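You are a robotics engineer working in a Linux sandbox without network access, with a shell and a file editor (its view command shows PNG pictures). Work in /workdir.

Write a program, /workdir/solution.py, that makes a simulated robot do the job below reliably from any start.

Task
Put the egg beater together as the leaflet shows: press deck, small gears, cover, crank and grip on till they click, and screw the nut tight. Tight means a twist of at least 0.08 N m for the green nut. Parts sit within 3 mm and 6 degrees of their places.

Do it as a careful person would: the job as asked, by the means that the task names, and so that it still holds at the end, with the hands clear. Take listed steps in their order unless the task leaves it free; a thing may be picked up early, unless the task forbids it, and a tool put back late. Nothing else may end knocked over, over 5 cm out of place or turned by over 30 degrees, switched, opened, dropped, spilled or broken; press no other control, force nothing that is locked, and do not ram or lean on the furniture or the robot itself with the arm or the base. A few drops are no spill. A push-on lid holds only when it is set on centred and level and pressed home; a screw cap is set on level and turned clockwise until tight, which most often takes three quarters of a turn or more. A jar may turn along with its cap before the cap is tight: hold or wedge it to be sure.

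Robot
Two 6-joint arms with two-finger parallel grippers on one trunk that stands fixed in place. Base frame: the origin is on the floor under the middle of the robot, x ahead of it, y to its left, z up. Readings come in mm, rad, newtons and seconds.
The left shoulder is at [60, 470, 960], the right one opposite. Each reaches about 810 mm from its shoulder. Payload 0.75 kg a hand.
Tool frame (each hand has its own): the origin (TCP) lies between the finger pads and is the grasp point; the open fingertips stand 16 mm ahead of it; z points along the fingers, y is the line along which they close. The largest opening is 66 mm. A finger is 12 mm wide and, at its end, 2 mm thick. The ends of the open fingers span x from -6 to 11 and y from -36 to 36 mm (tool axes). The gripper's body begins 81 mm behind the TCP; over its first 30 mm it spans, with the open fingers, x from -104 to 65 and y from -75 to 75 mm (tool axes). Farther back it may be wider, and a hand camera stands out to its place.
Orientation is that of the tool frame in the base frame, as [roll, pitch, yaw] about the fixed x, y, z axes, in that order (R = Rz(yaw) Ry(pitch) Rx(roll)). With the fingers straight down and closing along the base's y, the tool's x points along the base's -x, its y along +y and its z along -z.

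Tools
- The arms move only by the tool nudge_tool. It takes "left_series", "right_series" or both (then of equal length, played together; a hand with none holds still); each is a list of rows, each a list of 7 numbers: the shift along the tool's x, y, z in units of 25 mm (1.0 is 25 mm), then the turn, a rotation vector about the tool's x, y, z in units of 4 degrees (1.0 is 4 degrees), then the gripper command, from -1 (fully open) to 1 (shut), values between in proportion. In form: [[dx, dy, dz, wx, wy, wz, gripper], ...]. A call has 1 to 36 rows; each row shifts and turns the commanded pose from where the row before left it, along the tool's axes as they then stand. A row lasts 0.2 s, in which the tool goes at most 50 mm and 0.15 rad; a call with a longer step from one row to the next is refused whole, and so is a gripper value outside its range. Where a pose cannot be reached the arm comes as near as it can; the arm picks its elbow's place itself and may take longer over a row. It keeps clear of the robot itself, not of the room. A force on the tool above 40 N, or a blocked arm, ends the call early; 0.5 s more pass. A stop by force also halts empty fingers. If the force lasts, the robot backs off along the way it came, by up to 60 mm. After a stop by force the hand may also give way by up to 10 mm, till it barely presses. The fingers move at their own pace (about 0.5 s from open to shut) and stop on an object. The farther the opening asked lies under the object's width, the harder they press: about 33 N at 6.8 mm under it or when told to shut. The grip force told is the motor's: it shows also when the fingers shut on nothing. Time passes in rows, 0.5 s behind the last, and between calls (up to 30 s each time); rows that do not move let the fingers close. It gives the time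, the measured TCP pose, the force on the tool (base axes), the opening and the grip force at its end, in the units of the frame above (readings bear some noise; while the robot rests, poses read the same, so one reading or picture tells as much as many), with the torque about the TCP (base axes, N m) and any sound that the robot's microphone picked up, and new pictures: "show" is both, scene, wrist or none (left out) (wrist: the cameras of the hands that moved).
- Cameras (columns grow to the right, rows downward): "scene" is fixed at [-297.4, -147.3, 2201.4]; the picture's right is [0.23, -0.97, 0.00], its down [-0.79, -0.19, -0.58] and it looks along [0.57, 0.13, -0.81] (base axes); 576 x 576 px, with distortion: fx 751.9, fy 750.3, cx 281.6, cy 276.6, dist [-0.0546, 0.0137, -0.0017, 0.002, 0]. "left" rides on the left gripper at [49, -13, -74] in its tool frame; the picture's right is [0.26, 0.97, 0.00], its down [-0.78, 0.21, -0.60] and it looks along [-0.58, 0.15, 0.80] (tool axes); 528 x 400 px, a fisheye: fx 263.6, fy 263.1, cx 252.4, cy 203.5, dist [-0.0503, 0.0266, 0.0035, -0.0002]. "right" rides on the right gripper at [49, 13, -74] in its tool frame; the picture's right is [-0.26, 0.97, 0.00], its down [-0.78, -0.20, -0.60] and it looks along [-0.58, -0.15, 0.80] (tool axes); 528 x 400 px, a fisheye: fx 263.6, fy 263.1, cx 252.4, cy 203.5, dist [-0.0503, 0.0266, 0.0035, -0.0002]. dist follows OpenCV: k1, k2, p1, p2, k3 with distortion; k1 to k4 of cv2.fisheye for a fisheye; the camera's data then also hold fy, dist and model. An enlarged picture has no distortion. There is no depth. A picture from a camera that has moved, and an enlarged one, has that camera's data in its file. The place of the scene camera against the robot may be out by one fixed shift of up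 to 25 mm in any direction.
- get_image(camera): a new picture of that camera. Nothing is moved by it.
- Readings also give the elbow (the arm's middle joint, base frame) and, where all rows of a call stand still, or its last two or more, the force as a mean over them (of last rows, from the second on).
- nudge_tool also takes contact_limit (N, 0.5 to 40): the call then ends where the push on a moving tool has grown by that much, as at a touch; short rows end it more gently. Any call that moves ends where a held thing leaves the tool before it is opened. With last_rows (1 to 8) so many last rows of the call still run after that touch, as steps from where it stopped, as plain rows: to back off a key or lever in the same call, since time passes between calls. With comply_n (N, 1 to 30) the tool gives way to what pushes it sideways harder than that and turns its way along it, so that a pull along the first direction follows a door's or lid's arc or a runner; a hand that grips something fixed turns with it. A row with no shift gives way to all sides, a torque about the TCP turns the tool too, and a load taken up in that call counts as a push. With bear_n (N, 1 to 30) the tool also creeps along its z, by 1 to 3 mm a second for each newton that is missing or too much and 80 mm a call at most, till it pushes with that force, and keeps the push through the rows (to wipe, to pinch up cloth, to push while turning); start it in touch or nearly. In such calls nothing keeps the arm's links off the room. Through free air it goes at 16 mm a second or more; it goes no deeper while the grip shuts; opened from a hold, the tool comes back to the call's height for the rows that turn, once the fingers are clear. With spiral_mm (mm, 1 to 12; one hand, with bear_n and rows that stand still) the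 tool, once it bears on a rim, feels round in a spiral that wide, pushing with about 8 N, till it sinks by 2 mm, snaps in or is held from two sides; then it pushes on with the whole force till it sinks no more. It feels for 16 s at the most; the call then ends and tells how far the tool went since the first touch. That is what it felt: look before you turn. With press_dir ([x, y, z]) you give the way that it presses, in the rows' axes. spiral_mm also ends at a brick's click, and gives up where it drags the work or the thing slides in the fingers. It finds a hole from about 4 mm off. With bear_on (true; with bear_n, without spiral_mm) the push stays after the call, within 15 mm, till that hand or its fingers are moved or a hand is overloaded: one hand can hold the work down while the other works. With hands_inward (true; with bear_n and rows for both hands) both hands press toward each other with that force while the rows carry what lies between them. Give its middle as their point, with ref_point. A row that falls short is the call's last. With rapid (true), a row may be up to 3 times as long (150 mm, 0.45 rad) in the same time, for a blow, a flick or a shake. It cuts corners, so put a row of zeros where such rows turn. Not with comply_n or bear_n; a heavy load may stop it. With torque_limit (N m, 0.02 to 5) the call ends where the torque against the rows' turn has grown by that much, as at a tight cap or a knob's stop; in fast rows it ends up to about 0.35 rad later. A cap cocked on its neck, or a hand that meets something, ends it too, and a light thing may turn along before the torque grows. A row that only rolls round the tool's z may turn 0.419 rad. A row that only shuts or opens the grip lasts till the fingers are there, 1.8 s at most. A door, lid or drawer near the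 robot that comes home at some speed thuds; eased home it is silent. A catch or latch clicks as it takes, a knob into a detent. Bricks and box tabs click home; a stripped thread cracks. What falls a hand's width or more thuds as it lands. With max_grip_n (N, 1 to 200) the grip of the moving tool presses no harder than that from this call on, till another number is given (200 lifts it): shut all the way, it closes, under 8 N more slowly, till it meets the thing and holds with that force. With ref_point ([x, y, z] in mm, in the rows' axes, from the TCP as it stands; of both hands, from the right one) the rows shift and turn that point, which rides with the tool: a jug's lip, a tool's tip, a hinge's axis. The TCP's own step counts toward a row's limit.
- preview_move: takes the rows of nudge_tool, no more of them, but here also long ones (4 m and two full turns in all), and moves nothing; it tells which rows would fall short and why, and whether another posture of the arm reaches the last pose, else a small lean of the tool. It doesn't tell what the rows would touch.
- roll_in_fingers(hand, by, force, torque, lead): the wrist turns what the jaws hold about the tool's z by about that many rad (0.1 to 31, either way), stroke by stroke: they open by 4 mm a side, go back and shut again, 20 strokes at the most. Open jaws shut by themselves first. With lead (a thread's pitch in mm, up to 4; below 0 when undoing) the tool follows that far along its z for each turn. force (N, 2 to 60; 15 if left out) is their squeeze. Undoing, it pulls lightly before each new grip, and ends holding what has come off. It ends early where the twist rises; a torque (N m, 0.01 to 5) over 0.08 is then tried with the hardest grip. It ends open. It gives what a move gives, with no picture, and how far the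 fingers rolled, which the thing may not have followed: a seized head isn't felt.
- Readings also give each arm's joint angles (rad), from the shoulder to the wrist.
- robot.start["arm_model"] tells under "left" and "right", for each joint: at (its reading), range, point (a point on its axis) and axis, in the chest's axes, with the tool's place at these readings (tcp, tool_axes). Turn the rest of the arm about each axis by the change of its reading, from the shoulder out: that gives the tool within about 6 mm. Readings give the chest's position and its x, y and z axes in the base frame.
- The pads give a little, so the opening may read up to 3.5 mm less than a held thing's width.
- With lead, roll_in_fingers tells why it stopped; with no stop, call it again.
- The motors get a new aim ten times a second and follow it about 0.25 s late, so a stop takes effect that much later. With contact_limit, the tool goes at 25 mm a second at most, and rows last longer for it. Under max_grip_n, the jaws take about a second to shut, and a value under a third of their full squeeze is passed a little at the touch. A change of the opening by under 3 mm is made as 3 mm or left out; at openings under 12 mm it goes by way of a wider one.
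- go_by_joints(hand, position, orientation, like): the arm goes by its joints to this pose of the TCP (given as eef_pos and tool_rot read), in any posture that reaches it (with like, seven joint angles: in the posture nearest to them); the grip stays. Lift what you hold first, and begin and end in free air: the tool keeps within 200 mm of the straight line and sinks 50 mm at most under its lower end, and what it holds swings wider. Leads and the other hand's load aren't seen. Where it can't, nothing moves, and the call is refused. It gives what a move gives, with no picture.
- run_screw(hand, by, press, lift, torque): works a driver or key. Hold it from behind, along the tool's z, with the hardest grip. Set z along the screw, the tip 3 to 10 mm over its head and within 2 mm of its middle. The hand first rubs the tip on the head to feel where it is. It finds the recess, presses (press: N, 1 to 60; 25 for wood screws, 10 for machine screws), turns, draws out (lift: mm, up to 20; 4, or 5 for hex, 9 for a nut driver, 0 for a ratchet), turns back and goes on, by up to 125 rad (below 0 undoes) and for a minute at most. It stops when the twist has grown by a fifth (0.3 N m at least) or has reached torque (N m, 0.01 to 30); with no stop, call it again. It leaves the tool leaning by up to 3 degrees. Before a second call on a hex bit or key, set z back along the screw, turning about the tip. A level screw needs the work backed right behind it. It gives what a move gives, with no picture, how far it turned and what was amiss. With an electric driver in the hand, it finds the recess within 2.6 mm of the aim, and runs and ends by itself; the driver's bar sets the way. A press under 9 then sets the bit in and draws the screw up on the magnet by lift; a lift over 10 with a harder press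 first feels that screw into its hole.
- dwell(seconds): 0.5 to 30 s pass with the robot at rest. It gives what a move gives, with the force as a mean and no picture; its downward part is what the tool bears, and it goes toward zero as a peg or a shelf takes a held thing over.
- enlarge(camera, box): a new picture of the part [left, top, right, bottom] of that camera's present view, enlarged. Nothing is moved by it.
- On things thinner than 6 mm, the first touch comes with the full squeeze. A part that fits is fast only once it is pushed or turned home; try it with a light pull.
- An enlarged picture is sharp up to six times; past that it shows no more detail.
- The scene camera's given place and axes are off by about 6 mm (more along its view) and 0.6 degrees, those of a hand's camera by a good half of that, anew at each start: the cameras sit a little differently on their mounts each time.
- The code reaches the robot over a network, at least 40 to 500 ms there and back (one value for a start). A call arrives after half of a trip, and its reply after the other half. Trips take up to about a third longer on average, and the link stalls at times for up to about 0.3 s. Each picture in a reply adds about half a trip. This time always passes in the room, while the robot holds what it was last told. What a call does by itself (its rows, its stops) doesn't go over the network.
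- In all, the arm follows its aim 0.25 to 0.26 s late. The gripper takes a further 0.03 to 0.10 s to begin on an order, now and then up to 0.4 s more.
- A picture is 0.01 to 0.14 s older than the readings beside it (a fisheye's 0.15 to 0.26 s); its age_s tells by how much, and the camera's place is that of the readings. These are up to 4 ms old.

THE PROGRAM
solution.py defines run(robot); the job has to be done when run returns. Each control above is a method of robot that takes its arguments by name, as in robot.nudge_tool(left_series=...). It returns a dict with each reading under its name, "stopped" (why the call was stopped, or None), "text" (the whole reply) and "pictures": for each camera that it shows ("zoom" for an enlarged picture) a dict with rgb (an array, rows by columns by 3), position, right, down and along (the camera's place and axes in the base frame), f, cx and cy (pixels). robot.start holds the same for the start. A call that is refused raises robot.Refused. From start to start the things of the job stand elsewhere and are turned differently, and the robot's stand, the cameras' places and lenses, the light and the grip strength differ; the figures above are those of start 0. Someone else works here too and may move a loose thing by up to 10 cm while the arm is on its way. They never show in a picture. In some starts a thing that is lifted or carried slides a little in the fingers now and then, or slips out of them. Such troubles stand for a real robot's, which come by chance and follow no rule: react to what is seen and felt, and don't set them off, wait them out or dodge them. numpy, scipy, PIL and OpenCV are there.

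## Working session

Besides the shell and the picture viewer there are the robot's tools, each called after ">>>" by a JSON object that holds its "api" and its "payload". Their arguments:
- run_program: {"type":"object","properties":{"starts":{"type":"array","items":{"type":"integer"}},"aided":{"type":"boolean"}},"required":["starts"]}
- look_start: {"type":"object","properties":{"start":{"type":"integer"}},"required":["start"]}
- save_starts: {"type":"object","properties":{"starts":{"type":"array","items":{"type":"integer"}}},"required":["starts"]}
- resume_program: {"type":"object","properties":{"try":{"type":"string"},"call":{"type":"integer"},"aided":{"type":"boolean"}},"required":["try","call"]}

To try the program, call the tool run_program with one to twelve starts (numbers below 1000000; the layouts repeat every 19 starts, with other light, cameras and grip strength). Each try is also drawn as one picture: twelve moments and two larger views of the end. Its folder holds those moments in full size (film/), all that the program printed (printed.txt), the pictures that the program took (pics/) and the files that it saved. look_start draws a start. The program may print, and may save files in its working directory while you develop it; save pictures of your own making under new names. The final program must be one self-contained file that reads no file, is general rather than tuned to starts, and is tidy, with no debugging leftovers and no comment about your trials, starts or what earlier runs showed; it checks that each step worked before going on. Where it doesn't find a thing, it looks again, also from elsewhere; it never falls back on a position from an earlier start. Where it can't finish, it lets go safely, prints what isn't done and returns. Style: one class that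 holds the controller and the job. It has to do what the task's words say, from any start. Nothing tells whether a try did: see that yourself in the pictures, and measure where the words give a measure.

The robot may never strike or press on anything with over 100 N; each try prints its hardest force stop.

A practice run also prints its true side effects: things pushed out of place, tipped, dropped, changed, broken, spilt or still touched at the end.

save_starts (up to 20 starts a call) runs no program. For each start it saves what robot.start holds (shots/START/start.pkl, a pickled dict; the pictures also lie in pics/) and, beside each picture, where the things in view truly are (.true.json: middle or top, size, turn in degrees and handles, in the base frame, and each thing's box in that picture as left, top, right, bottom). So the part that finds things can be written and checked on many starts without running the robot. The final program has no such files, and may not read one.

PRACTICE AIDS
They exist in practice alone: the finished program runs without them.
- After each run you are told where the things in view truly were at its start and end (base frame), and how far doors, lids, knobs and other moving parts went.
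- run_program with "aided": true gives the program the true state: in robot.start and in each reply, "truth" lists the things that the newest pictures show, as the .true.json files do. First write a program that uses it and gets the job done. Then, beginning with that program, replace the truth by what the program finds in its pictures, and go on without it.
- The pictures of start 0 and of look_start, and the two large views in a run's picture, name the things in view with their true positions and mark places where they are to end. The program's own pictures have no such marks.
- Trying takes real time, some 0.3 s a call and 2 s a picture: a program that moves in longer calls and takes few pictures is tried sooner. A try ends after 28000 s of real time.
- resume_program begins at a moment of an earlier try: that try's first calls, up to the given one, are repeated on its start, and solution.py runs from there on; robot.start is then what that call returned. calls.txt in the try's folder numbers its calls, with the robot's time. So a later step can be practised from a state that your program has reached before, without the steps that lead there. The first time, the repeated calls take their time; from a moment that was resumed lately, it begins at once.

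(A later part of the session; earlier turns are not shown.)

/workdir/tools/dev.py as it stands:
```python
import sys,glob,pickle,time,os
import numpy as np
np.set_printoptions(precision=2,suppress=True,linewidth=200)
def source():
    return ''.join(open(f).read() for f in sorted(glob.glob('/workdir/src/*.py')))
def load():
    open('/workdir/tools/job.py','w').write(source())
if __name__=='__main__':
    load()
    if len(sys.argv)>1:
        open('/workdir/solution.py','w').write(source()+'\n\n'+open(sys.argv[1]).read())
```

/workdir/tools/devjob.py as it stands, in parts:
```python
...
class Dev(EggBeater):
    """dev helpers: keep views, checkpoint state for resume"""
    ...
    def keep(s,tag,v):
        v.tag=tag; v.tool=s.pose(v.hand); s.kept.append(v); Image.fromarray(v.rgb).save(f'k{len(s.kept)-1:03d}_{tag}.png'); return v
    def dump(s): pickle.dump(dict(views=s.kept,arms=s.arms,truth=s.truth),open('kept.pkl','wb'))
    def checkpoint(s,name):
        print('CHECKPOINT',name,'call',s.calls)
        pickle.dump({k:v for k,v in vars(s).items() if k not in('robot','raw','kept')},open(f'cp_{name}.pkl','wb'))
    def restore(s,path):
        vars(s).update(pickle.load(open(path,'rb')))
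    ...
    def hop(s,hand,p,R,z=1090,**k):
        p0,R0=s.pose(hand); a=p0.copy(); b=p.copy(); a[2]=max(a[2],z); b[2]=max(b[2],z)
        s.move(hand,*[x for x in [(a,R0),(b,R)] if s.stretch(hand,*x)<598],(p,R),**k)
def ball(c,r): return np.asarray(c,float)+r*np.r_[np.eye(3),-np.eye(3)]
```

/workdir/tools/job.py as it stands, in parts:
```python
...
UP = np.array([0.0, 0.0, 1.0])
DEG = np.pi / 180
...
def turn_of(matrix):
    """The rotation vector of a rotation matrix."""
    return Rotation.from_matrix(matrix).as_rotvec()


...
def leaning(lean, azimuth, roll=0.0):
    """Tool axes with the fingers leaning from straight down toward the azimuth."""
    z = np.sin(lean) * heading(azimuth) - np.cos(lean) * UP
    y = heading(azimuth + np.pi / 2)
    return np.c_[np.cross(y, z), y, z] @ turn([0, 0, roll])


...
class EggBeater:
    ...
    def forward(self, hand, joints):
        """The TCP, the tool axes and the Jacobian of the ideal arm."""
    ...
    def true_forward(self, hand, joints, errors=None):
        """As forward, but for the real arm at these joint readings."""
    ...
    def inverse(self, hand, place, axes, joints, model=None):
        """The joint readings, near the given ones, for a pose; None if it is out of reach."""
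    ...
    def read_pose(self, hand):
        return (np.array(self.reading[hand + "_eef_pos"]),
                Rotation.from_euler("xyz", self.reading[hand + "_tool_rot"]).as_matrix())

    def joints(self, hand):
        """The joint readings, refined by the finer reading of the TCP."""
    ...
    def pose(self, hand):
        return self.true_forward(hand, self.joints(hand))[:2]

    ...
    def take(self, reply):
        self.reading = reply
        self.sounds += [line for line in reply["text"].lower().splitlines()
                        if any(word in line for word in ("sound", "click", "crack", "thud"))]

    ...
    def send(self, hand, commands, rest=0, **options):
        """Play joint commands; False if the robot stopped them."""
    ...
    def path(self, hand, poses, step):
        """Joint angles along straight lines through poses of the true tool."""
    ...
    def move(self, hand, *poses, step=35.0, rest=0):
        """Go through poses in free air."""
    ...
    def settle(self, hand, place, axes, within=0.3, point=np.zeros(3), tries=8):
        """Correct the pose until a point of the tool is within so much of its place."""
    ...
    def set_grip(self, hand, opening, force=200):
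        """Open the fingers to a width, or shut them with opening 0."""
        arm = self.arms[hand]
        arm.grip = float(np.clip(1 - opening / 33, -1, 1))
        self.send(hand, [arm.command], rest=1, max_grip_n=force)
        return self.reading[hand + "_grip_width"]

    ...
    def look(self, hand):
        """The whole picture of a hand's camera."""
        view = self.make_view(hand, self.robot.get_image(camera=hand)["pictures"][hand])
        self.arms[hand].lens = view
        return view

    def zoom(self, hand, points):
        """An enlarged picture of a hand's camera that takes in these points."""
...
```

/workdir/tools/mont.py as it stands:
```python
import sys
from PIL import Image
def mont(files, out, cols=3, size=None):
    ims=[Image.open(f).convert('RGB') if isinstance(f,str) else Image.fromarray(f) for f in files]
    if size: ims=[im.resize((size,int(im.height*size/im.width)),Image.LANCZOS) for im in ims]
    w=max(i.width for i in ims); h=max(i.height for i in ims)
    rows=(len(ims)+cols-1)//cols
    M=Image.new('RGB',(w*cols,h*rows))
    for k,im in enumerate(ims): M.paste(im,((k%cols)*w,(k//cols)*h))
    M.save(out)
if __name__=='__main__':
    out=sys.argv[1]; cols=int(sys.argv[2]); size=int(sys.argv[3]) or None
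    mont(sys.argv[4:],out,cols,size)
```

View /workdir/v/a.png

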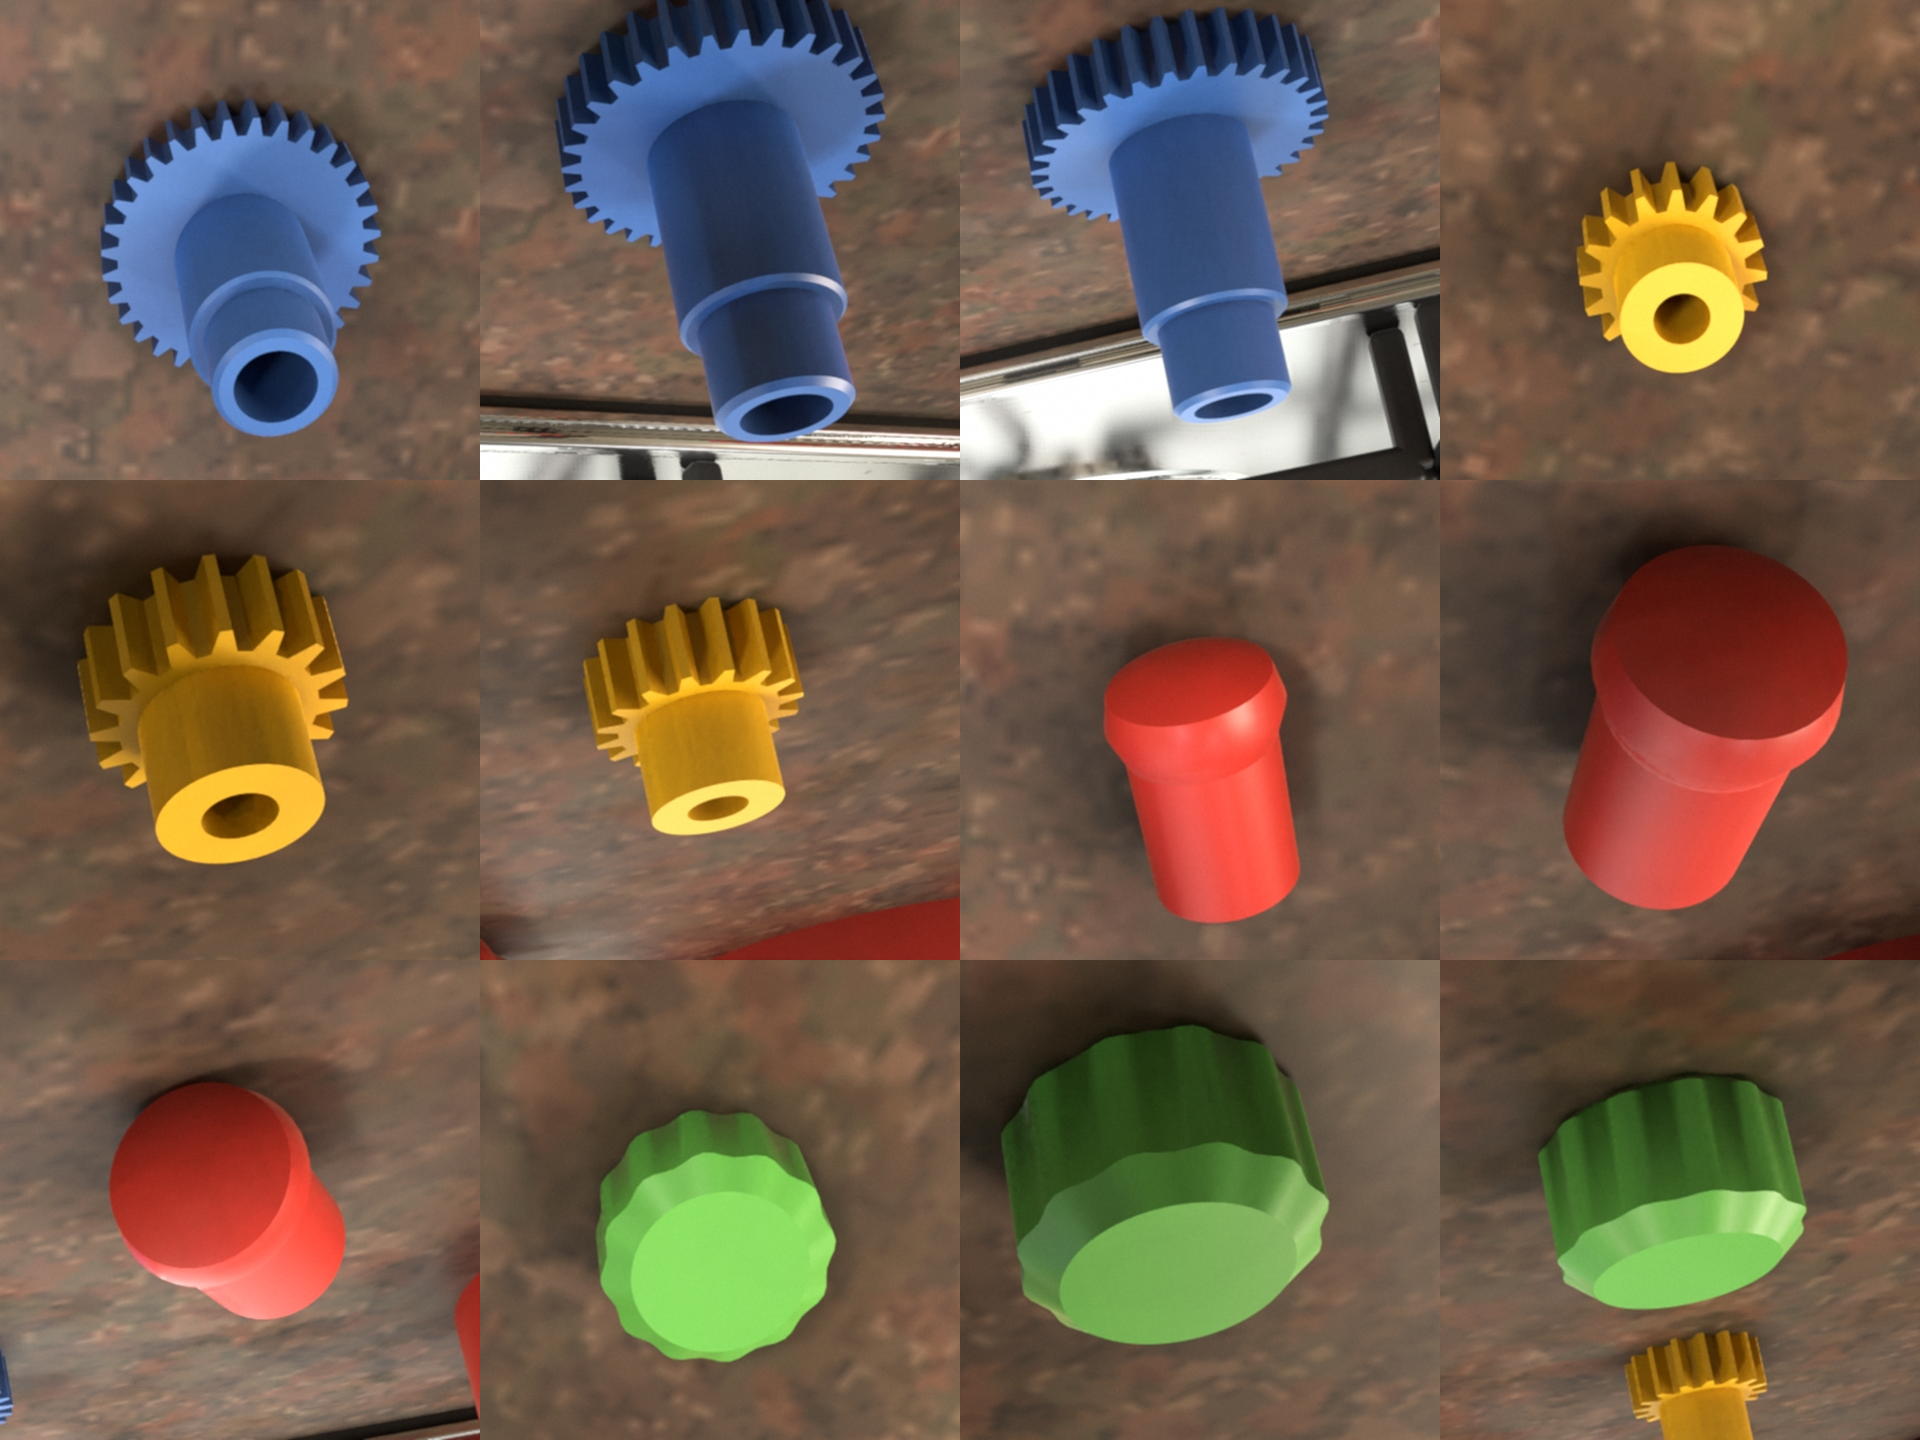

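View /workdir/v/b.png

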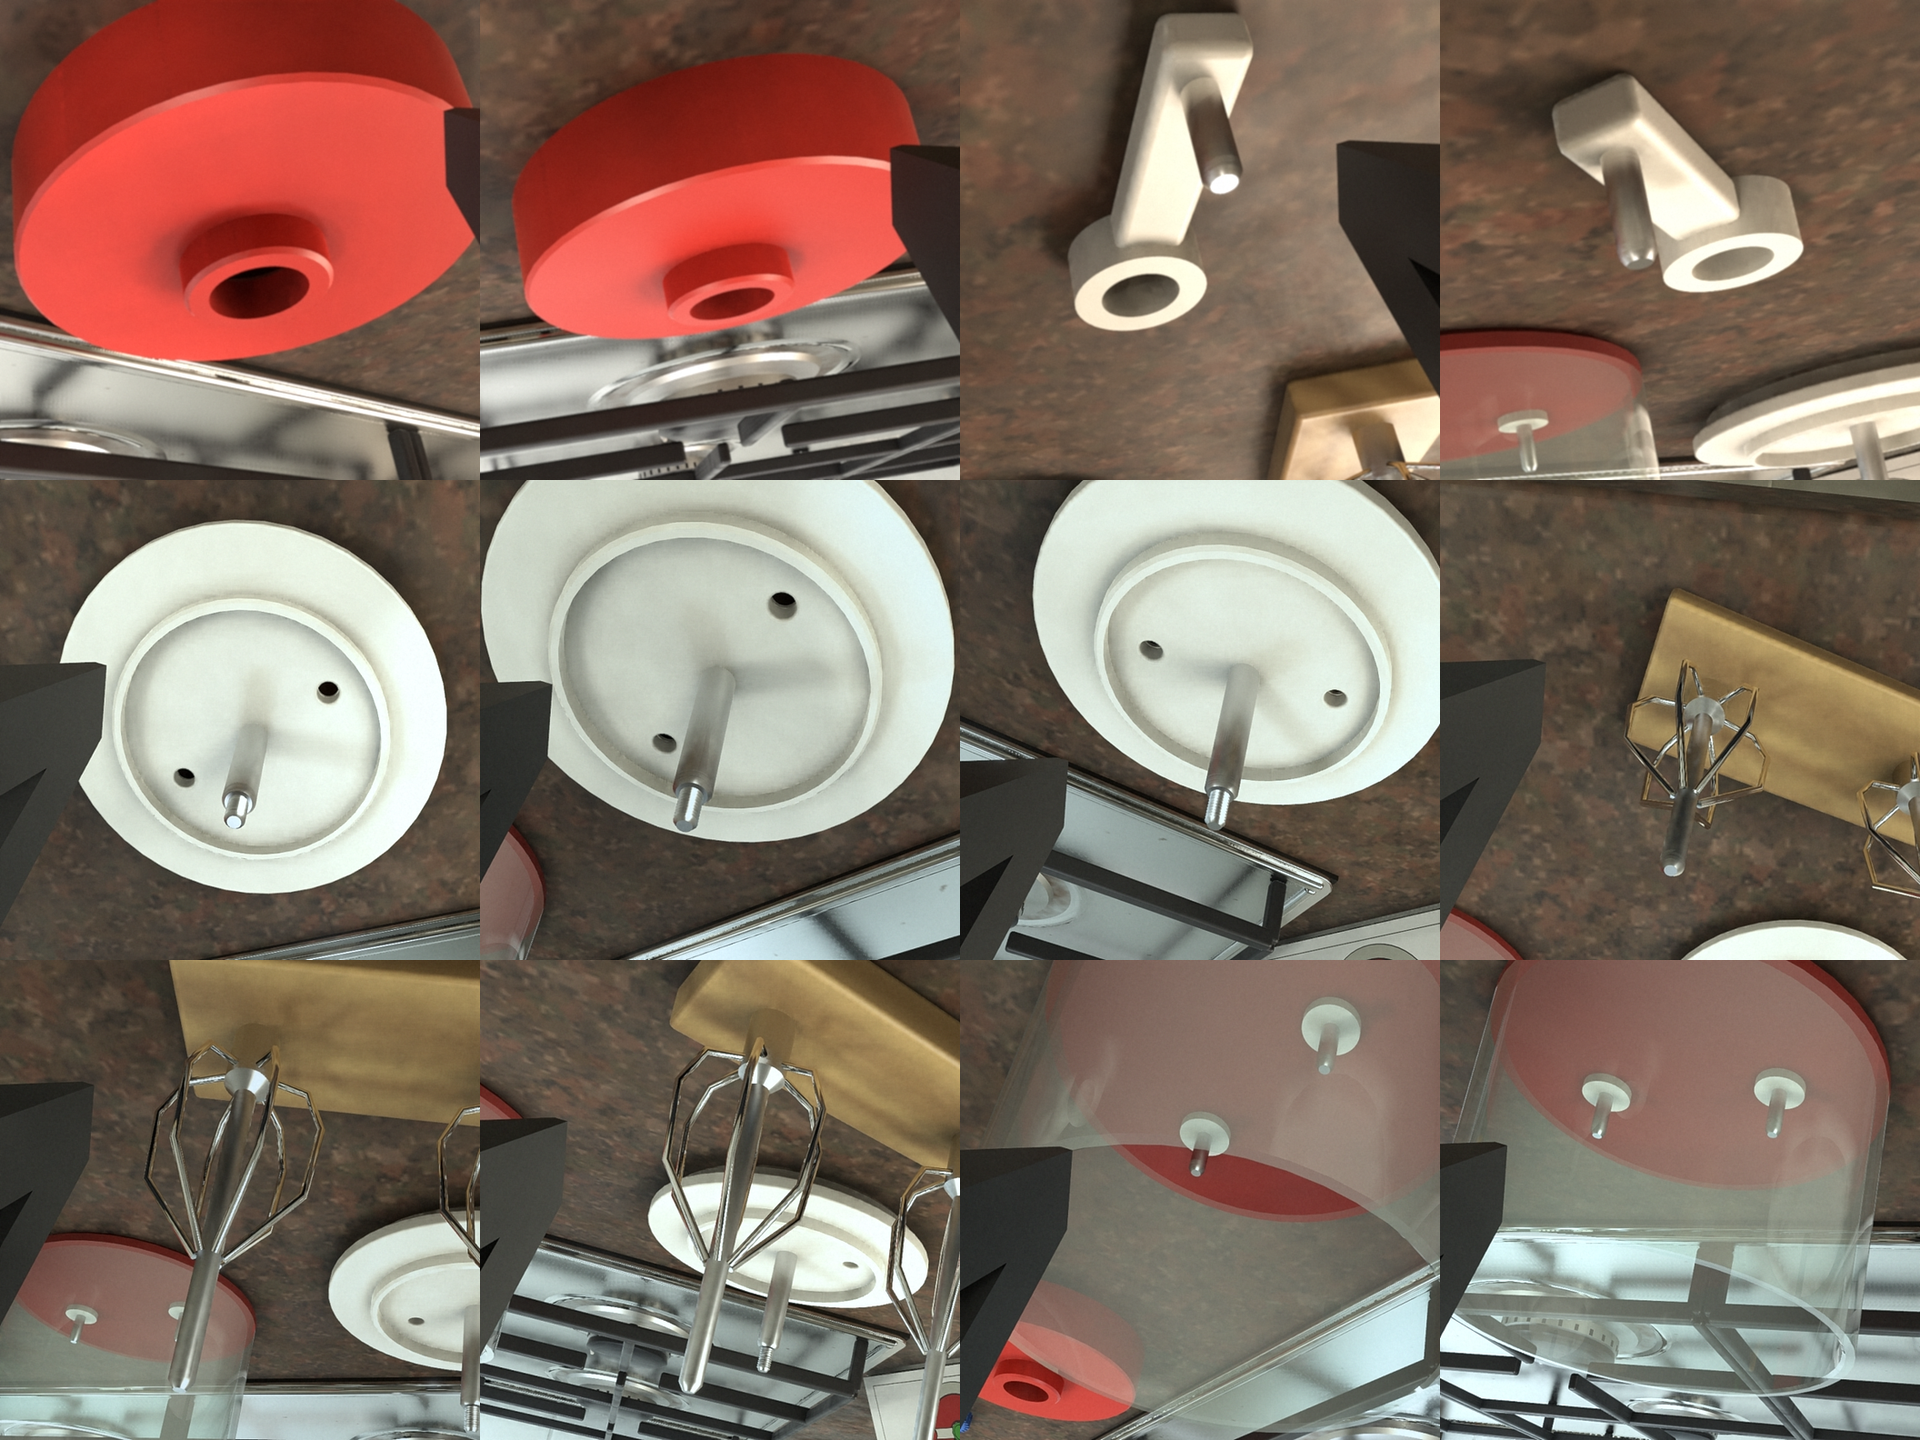

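```bash
cd /workdir
cat > solution.py <<'EOF'
import sys; sys.path.insert(0,'/workdir/tools')
from devjob import *
def run(robot):
    j=Dev(robot); j.restore('/workdir/runs/005_start0/cp_cal.pkl'); h='right'
    def show(tag):
        p,R=j.pose(h); a=j.arms[h]; pc,Rc,_=j.true_forward(h,a.command)
        print(tag,p,turn_of(R@R0.T)/DEG,'cmd',pc,'lag',(j.joints(h)-a.command)/DEG,j.reading.get(h+'_mean force',j.reading[h+'_wrist_force']),j.reading[h+'_wrist_torque'],j.reading['stopped'])
        log.append((tag,j.joints(h),a.command.copy(),j.reading.get(h+'_mean force',j.reading[h+'_wrist_force']),j.reading[h+'_wrist_torque']))
    log=[]
    try:
        # look at the gripper
        j.move('left',(np.array([330,120,1090.]),leaning(50*DEG,-80*DEG)),rest=2)
        for az in (10,60):
            j.move(h,(np.array([430,-170,1050.]),leaning(45*DEG,az*DEG)),rest=2); j.look('left')
            p,R=j.pose(h); j.keep('gripper',j.zoom('left',ball(p-60*R[:,2],130)))
        print(j.set_grip(h,0)); j.keep('shut',j.look(h)); j.keep('gripper',j.zoom('left',ball(p-30*R[:,2],70)))
        R0=leaning(45*DEG,0.); p0=np.array([580,-440,930.])
        j.hop(h,p0,R0,z=1020); print(j.settle(h,p0,R0)); show('hover')
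        for z in range(928,908,-2):
            j.move(h,(np.array([580,-440,z]),R0)); show(f'z{z}')
        pc,Rc,_=j.forward(h,j.arms[h].command)
        for d in (3,6,10,15,20,25,30,40):
            q=j.inverse(h,pc-d*UP,Rc,j.arms[h].command,j.forward)
            ok=j.send(h,[q],rest=2); show(f'over{d}')
            if not ok or j.reading[h+'_wrist_force'][2]>25: break
        j.keep('press',j.look(h))
        j.move(h,(p0,R0),step=10); j.settle(h,p0,R0); show('back')
        j.move(h,(p0-12*UP,R0)); show('near')
        R=j.read_pose(h)[1]
        for n in (10,20):
            r=j.robot.nudge_tool(right_series=[[0,0,0,0,0,0,1]]*10,bear_n=n,press_dir=(R.T@-UP).tolist()); j.take(r); print(r['text'].split('chest axes')[0][-700:], r['text'].split('chest axes')[1]); show(f'bear{n}')
            j.send(h,[j.arms[h].command],rest=2); show('after')
        j.move(h,(p0,R0),step=10); show('back')
    finally: j.dump(); pickle.dump(log,open('log.pkl','wb'))
EOF
```

```text
(no output)
```

>>> {"api": "resume_program", "payload": {"try": "005_start0", "call": 31}}

```text
start 0: the program ran to its end; ended at 111 s after 50 calls; force stops 0; side effects: none; picture: runs/006_start0/film.png
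truly, at the start (base frame, mm): beating jar middle [547.0, 24.0, 946.0], turned 88.0 degrees; beater whisk middle [410.0, 231.0, 968.0], turned -108.0 degrees; beater whisk middle [387.0, 159.0, 968.0], turned -108.0 degrees; drive gear middle [561.0, -337.0, 923.0], turned -117.0 degrees; gear deck middle [546.0, 201.0, 936.0], turned -73.0 degrees; small gear middle [403.0, -264.0, 909.0], turned 11.0 degrees; small gear middle [468.0, -128.0, 909.0], turned -37.0 degrees; gear cover middle [568.0, -190.0, 916.0], turned -111.0 degrees; crank arm middle [406.0, 19.0, 913.0], turned -123.0 degrees; crank grip middle [499.0, -287.0, 910.0], turned -55.0 degrees; green nut middle [393.0, -164.0, 908.0], turned -50.0 degrees; whisk rack middle [398.0, 195.0, 914.0], turned -108.0 degrees; oven mode dial middle [319.0, -30.0, 796.0], turned to 0.0 degrees (shut 0.0, open 270.0); leaflet middle [592.0, 474.0, 1033.0], turned -22.0 degrees; oven temperature dial middle [319.0, -370.0, 796.0], turned to 0.0 degrees (shut 0.0, open 260.0)
truly, at the end (base frame, mm): beating jar middle [547.0, 24.0, 946.0], turned 88.0 degrees; beater whisk middle [387.0, 159.0, 968.0], turned -108.0 degrees; drive gear middle [561.0, -337.0, 923.0], turned -117.0 degrees; gear deck middle [546.0, 201.0, 936.0], turned -73.0 degrees; small gear middle [403.0, -264.0, 909.0], turned 11.0 degrees; small gear middle [468.0, -128.0, 909.0], turned -37.0 degrees; gear cover middle [568.0, -190.0, 916.0], turned -111.0 degrees; crank arm middle [406.0, 19.0, 913.0], turned -123.0 degrees; crank grip middle [499.0, -287.0, 910.0], turned -55.0 degrees; green nut middle [393.0, -164.0, 908.0], turned -50.0 degrees; back left burner knob middle [698.0, -592.0, 917.0], turned to 0.0 degrees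 (shut 0.0, open 180.0); whisk rack middle [398.0, 195.0, 914.0], turned -108.0 degrees; single cast iron pan support middle [847.0, -414.0, 925.0], turned -90.0 degrees; large burner crown middle [848.0, -410.0, 915.0], turned -90.0 degrees; large burner cap middle [848.0, -410.0, 924.0], turned -90.0 degrees; back middle burner knob middle [818.0, -592.0, 917.0], turned to 0.0 degrees (shut 0.0, open 180.0)
truly, parts that move: oven mode dial turns from 0 (shut) to 270 (open) degrees: 0 at the start, 0 to 0 on the way, 0 at the end; oven temperature dial turns from 0 (shut) to 260 (open) degrees: 0 at the start, 0 to 0 on the way, 0 at the end; back left burner knob turns from 0 (shut) to 180 (open) degrees: 0 at the start, 0 to 0 on the way, 0 at the end; back middle burner knob turns from 0 (shut) to 180 (open) degrees: 0 at the start, 0 to 0 on the way, 0 at the end
  921.22] lag [ 0.01  0.19 -0.12  1.29  0.39 -1.14] [1.3, 0.8, 1.4] [-0.01, 0.08, -0.04] None
rist_force: [-0.5, 1.6, 0.6]
left_mean force: [-0.9, 0.91, -0.1]
left_wrist_torque: [-0.01, 0.02, -0.01]
left_grip_width: 66.0
left_grasp_force: 0.0
left_joint angles: [0.656, -0.127, 0.0, 1.852, 0.82, 0.822, -1.025]
left_elbow: [76.0, 456.8, 1264.9]
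right_eef_pos: [578.4, -434.4, 914.6]
right_tool_rot: [-3.098, 0.786, -3.084]
right_wrist_force: [-4.7, -0.1, 12.1]
right_mean force: [-5.69, 0.63, 10.59]
right_wrist_torque: [-0.05, 0.13, -0.05]
right_grip_width: 0.0
right_grasp_force: 25.9
right_joint angles: [0.096, 0.269, 0.0, 1.936, -0.428, 0.169, 0.447]
right_elbow: [196.1, -456.9, 1232.9]
right joints allow a turn about the tool's z of: [2.618, -3.491]
chest position: [-0.5, -0.0, 959.7]
 : [[1.0, 0.0, 0.0004], [0.0, 1.0, -0.0002], [-0.0004, 0.0002, 1.0]]
bear10 [ 582.56 -440.1   918.41] [ 0.36 -1.39  0.01] cmd [ 581.65 -440.33  921.22] lag [-0.03  0.38  0.47 -2.39 -1.51  2.4 ] [-5.69, 0.63, 10.59] [-0.05, 0.13, -0.05] None
after [ 582.56 -440.1   918.41] [ 0.36 -1.39  0.01] cmd [ 581.65 -440.33  921.22] lag [-0.03  0.38  0.47 -2.39 -1.51  2.4 ] [-5.5, 1.04, 12.12] [-0.06, 0.12, -0.05] None
rist_force: [-0.5, 0.8, -0.1]
left_mean force: [-0.59, 0.74, 0.15]
left_wrist_torque: [0.03, 0.04, -0.02]
left_grip_width: 66.0
left_grasp_force: 0.1
left_joint angles: [0.656, -0.127, 0.0, 1.852, 0.82, 0.822, -1.025]
left_elbow: [76.9, 457.1, 1264.8]
right_eef_pos: [580.8, -434.5, 914.5]
right_tool_rot: [-3.095, 0.815, -3.08]
right_wrist_force: [-16.9, 0.6, 21.3]
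right_mean force: [-13.39, 0.69, 17.89]
right_wrist_torque: [-0.05, 0.25, -0.08]
right_grip_width: 0.0
right_grasp_force: 25.6
right_joint angles: [0.096, 0.272, 0.0, 1.948, -0.586, 0.129, 0.606]
right_elbow: [198.0, -457.1, 1233.0]
right joints allow a turn about the tool's z of: [2.443, -3.665]
chest position: [-0.6, 0.3, 959.9]
 : [[1.0, 0.0, 0.0008], [0.0, 1.0, -0.0003], [-0.0008, 0.0003, 1.0]]
bear20 [ 584.61 -440.3   918.14] [ 0.32 -3.    0.02] cmd [ 581.65 -440.33  921.22] lag [ -0.03   0.61   1.17 -11.49  -3.78  11.45] [-13.39, 0.69, 17.89] [-0.05, 0.25, -0.08] None
after [ 584.79 -440.36  918.04] [ 0.39 -3.08  0.03] cmd [ 581.65 -440.33  921.22] lag [ -0.06   0.64   1.19 -11.48  -3.93  11.46] [-16.67, -0.2, 22.44] [-0.04, 0.23, -0.08] None
back [ 584.73 -440.25  918.46] [ 0.51 -2.47 -0.29] cmd [ 584.72 -438.89  954.36] lag [ -0.19   3.79   2.2  -10.72  -5.18  10.74] [4.5, 0.0, 1.9] [0.02, -0.2, 0.06] None
```

```bash
cd /workdir; R=runs/006_start0; head -14 $R/printed.txt; cat $R/calls.txt | tail -5; python3 tools/mont.py v/a.png 3 0 $R/k*.png
```

```text
0.0
False
hover [ 580.81 -442.26  929.91] [-0.31  0.1  -0.05] cmd [ 581.57 -441.89  948.22] lag [-0.08  2.   -0.05  0.76  0.13 -0.56] [4.3, 0.4, -2.0] [0.06, -0.12, 0.04] None
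z928 [ 580.83 -442.95  929.1 ] [-0.3  -0.3  -0.31] cmd [ 582.09 -441.25  931.49] lag [-0.09  0.1   0.16 -0.88  0.23  0.96] [0.6, -0.1, 1.2] [0.0, 0.13, -0.06] None
z926 [ 579.43 -441.47  925.53] [ 0.24  0.17 -0.27] cmd [ 581.47 -440.58  928.81] lag [-0.07  0.1   0.23  0.35  0.32 -0.3 ] [-0.1, -0.4, 1.5] [0.01, -0.01, -0.02] None
z924 [ 579.86 -441.71  924.29] [ 0.14  0.07 -0.24] cmd [ 582.04 -440.53  927.17] lag [-0.09  0.04  0.22  0.26  0.43  0.04] [0.2, 0.0, 2.4] [0.01, 0.14, -0.02] None
z922 [ 580.64 -441.85  921.77] [-0.37  0.07  0.15] cmd [ 582.29 -440.78  924.87] lag [-0.07  0.16  0.05  0.43  0.55 -0.64] [0.7, -0.4, 2.5] [0.02, 0.13, -0.07] None
z920 [ 581.33 -440.68  922.03] [ 0.21 -0.28  0.03] cmd [ 582.67 -440.7   924.26] lag [-0.07  0.1   0.    1.96  0.45 -2.17] [1.4, 1.2, 1.6] [-0.04, 0.1, 0.0] None
z918 [ 580.86 -441.35  918.87] [ 0.39 -0.37 -0.53] cmd [ 581.27 -440.9   920.53] lag [-0.02  0.14  0.03 -0.27  0.09  0.6 ] [-0.3, 1.2, 3.3] [-0.03, 0.1, -0.02] None
z916 [ 580.93 -441.37  918.77] [-0.03 -0.36  0.17] cmd [ 579.85 -440.14  917.07] lag [-0.28 -0.08 -0.06  1.52 -0.33 -1.69] [4.2, 0.3, 7.8] [-0.09, -0.02, -0.03] None
z914 [ 581.   -441.39  918.74] [ 0.01 -0.63  0.08] cmd [ 580.56 -440.    915.78] lag [-0.26 -0.31 -0.01  1.41 -0.12 -1.51] [-0.9, -0.4, 7.8] [0.0, 0.11, -0.07] None
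z912 [ 580.97 -441.43  918.64] [-0.03 -0.87 -0.39] cmd [ 580.02 -440.73  913.2 ] lag [-0.07 -0.54  0.   -0.79 -0.19  0.84] [-3.0, -0.2, 8.8] [0.04, 0.05, -0.04] None
z910 [ 581.03 -441.39  918.68] [-0.18 -0.95 -0.4 ] cmd [ 579.76 -439.93  910.96] lag [-0.05 -0.76 -0.08 -2.08  0.04  2.  ] [-4.5, -0.1, 11.5] [-0.02, 0.16, -0.06] None
over3 [ 581.16 -441.52  918.56] [-0.02 -1.19 -0.07] cmd [ 579.76 -439.98  907.93] lag [-0.24 -1.11 -0.07  0.86 -0.07 -1.19] [-8.46, -0.35, 14.75] [-0.07, 0.16, -0.02] None
77 104.0 s nudge_tool
78 105.4 s nudge_tool
79 108.2 s nudge_tool
80 109.6 s nudge_tool
81 110.8 s nudge_tool
```

View /workdir/v/a.png

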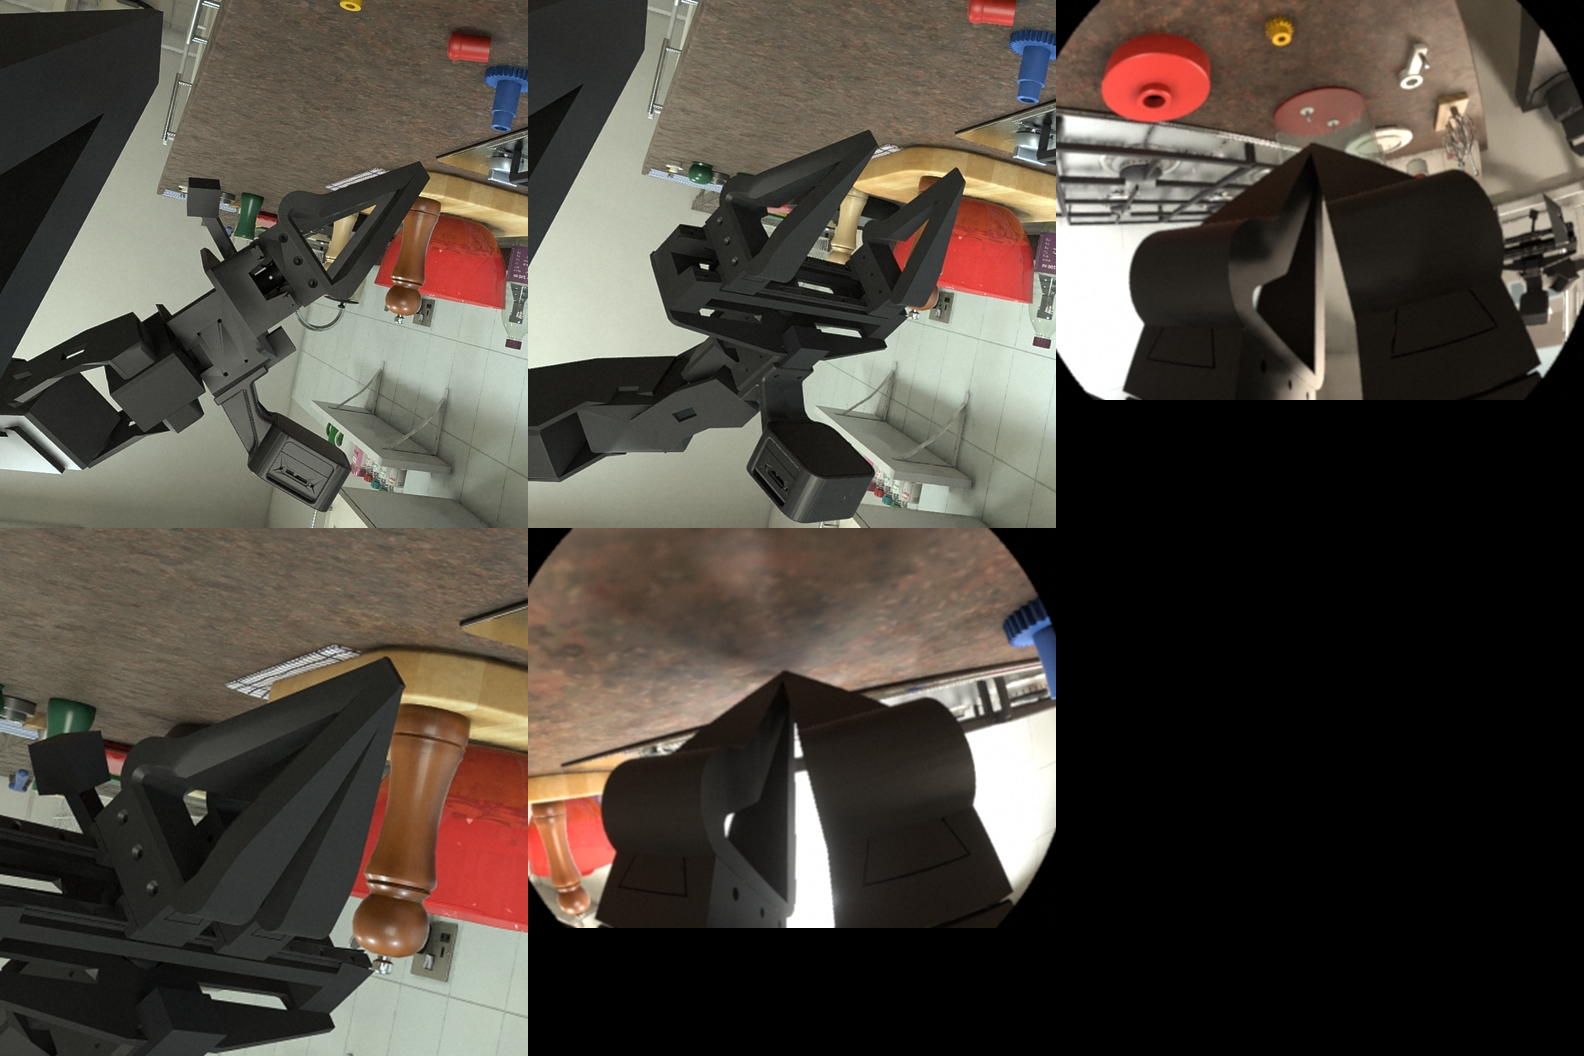

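```bash
cd /workdir; R=runs/006_start0; sed -n 15,26p $R/printed.txt; python3 - <<'EOF'
import sys; sys.path.insert(0,'/workdir/tools')
from devjob import *
j=Dev(Record(start={})); j.restore('runs/005_start0/cp_cal.pkl')
for tag,q,c,f,t in pickle.load(open('runs/006_start0/log.pkl','rb')):
    p,R,J=j.forward('right',q); J[:3]/=1000; print(tag,q/DEG,(q-c)/DEG,J.T@np.r_[f,t],J[2])
EOF
```

```text
over6 [ 581.31 -441.6   918.36] [ 0.05 -1.5  -0.11] cmd [ 579.75 -440.03  904.9 ] lag [-0.26 -1.45 -0.03  0.99 -0.12 -1.27] [-11.8, -0.74, 17.39] [-0.01, 0.23, -0.08] None
over10 [ 581.37 -441.65  918.22] [ 0.03 -1.94 -0.07] cmd [ 579.73 -440.07  900.84] lag [-0.26 -1.93  0.08  0.84 -0.21 -1.2 ] [-15.43, -1.16, 21.01] [-0.05, 0.24, -0.05] None
over15 [ 582.23 -441.41  918.39] [ 0.11 -2.49 -0.09] cmd [ 579.68 -440.11  895.76] lag [-0.24 -2.46  0.    0.85 -0.2  -1.16] [-15.97, -0.31, 20.88] [-0.05, 0.21, -0.08] None
over20 [ 583.19 -441.57  918.32] [ 0.16 -3.11 -0.15] cmd [ 579.61 -440.12  890.65] lag [-0.25 -2.95 -0.01 -0.21 -0.32 -0.08] [-19.86, -0.98, 24.25] [-0.07, 0.25, -0.14] None
back [ 580.12 -440.35  930.43] [ 0.35 -0.02 -0.6 ] cmd [ 581.83 -439.79  950.03] lag [ 0.09  2.03  0.02 -1.03  0.49  0.98] [4.1, 0.2, -0.9] [0.01, 0.12, -0.07] None
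near [ 581.08 -439.91  919.2 ] [ 0.39 -0.19 -0.11] cmd [ 581.65 -440.33  921.22] lag [ 0.01  0.19 -0.12  1.29  0.39 -1.14] [1.3, 0.8, 1.4] [-0.01, 0.08, -0.04] None
rist_force: [-0.5, 1.6, 0.6]
left_mean force: [-0.9, 0.91, -0.1]
left_wrist_torque: [-0.01, 0.02, -0.01]
left_grip_width: 66.0
left_grasp_force: 0.0
left_joint angles: [0.656, -0.127, 0.0, 1.852, 0.82, 0.822, -1.025]
hover [  5.4   14.08 109.45 -19.49  13.89  20.09] [-0.08  2.   -0.05  0.76  0.13 -0.56] [ 0.11  0.76 -0.69  0.01 -0.49  0.01] [ 0.   -0.52 -0.39 -0.01 -0.13 -0.  ]
z928 [  5.39  14.11 109.8  -21.33  13.2   22.1 ] [-0.09  0.1   0.16 -0.88  0.23  0.96] [-0.13 -0.51 -0.52  0.02 -0.08  0.04] [ 0.   -0.52 -0.39 -0.01 -0.12 -0.  ]
z926 [  5.41  14.32 110.03 -19.32  13.09  20.51] [-0.07  0.1   0.23  0.35  0.32 -0.3 ] [-0.22 -0.78 -0.54 -0.02 -0.15  0.02] [ 0.   -0.52 -0.38 -0.01 -0.13 -0.  ]
z924 [  5.4   14.51 110.09 -19.99  12.77  21.09] [-0.09  0.04  0.22  0.26  0.43  0.04] [-0.03 -1.11 -0.85 -0.   -0.2   0.02] [ 0.   -0.52 -0.38 -0.01 -0.13 -0.  ]
z922 [  5.41  14.9  110.07 -20.93  12.45  21.41] [-0.07  0.16  0.05  0.43  0.55 -0.64] [-0.3  -1.19 -1.04  0.01 -0.24  0.06] [ 0.   -0.52 -0.38 -0.01 -0.12 -0.  ]
z920 [  5.42  14.94 110.16 -20.1   11.88  21.1 ] [-0.07  0.1   0.    1.96  0.45 -2.17] [ 0.57 -0.79 -0.99 -0.01 -0.38 -0.03] [ 0.   -0.52 -0.38 -0.01 -0.13 -0.  ]
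z918 [  5.47  15.21 110.53 -22.9   11.3   24.44] [-0.02  0.14  0.03 -0.27  0.09  0.6 ] [ 0.61 -1.6  -1.1   0.   -0.37 -0.01] [ 0.   -0.52 -0.38 -0.01 -0.12 -0.  ]
z916 [  5.36  15.22 110.53 -21.42  11.19  22.12] [-0.28 -0.08 -0.06  1.52 -0.33 -1.69] [-0.02 -4.24 -4.33 -0.18 -1.53 -0.04] [ 0.   -0.52 -0.38 -0.01 -0.13 -0.  ]
z914 [  5.38  15.21 110.71 -22.57  10.79  23.38] [-0.26 -0.31 -0.01  1.41 -0.12 -1.51] [-0.25 -3.89 -2.57 -0.04 -0.7   0.05] [ 0.   -0.52 -0.38 -0.01 -0.12 -0.  ]
z912 [  5.57  15.21 110.88 -26.31  10.61  27.5 ] [-0.07 -0.54  0.   -0.79 -0.19  0.84] [-0.04 -4.38 -2.35 -0.02 -0.62  0.06] [ 0.   -0.52 -0.38 -0.01 -0.12 -0.  ]
z910 [  5.64  15.21 110.91 -27.48  10.58  28.61] [-0.05 -0.76 -0.08 -2.08  0.04  2.  ] [ 0.04 -5.59 -2.8  -0.07 -0.64  0.03] [ 0.   -0.52 -0.38 -0.01 -0.12 -0.  ]
over3 [  5.45  15.2  111.09 -25.78  10.    26.69] [-0.24 -1.11 -0.07  0.86 -0.07 -1.19] [ 0.09 -7.09 -2.77 -0.12 -0.55 -0.04] [ 0.   -0.52 -0.38 -0.01 -0.12 -0.  ]
over6 [  5.43  15.22 111.3  -27.02   9.49  27.99] [-0.26 -1.45 -0.03  0.99 -0.12 -1.27] [-0.06 -8.24 -2.64 -0.04 -0.37  0.05] [ 0.   -0.52 -0.38 -0.01 -0.12 -0.  ]
over10 [  5.42  15.21 111.62 -29.19   8.8   30.11] [-0.26 -1.93  0.08  0.84 -0.21 -1.2 ] [-0.12 -9.94 -2.84 -0.1  -0.33 -0.  ] [ 0.   -0.52 -0.38 -0.01 -0.12 -0.  ]
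over15 [  5.45  15.28 111.79 -32.1    8.09  33.1 ] [-0.24 -2.46  0.    0.85 -0.2  -1.16] [ 0.31 -9.91 -2.7  -0.05 -0.37  0.02] [ 0.   -0.52 -0.38 -0.01 -0.12 -0.  ]
over20 [  5.43  15.4  112.01 -36.62   7.27  37.68] [-0.25 -2.95 -0.01 -0.21 -0.32 -0.08] [  0.03 -11.46  -2.71  -0.04  -0.19   0.04] [ 0.   -0.52 -0.38 -0.01 -0.11 -0.  ]
back [  5.65  13.92 109.64 -20.1   13.78  21.72] [ 0.09  2.03  0.02 -1.03  0.49  0.98] [-0.11  0.45 -0.81  0.02 -0.32  0.06] [ 0.   -0.52 -0.39 -0.01 -0.13 -0.  ]
near [  5.52  15.23 110.32 -20.81  11.56  22.11] [ 0.01  0.19 -0.12  1.29  0.39 -1.14] [ 0.33 -0.71 -0.89  0.02 -0.33  0.02] [ 0.   -0.52 -0.38 -0.01 -0.13 -0.  ]
bear10 [  5.48  15.42 110.91 -24.49   9.66  25.65] [-0.03  0.38  0.47 -2.39 -1.51  2.4 ] [ 0.48 -5.11 -2.13 -0.04 -0.52 -0.  ] [ 0.   -0.52 -0.38 -0.01 -0.12 -0.  ]
after [  5.48  15.42 110.91 -24.49   9.66  25.65] [-0.03  0.38  0.47 -2.39 -1.51  2.4 ] [ 0.69 -5.93 -2.79 -0.05 -0.78 -0.01] [ 0.   -0.52 -0.38 -0.01 -0.12 -0.  ]
bear20 [  5.48  15.65 111.6  -33.6    7.39  34.7 ] [ -0.03   0.61   1.17 -11.49  -3.78  11.45] [ 0.76 -8.48 -2.38 -0.02 -0.44  0.02] [ 0.   -0.52 -0.38 -0.01 -0.12 -0.  ]
after [  5.44  15.68 111.62 -33.59   7.24  34.71] [ -0.06   0.64   1.19 -11.48  -3.93  11.46] [  0.41 -10.72  -3.08  -0.05  -0.53   0.03] [ 0.   -0.52 -0.38 -0.01 -0.12 -0.  ]
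back [  5.52  15.67 111.17 -30.52   8.28  31.99] [ -0.19   3.79   2.2  -10.72  -5.18  10.74] [-0.1  -1.4  -2.35 -0.11 -0.94 -0.03] [ 0.   -0.52 -0.38 -0.01 -0.12 -0.  ]
```

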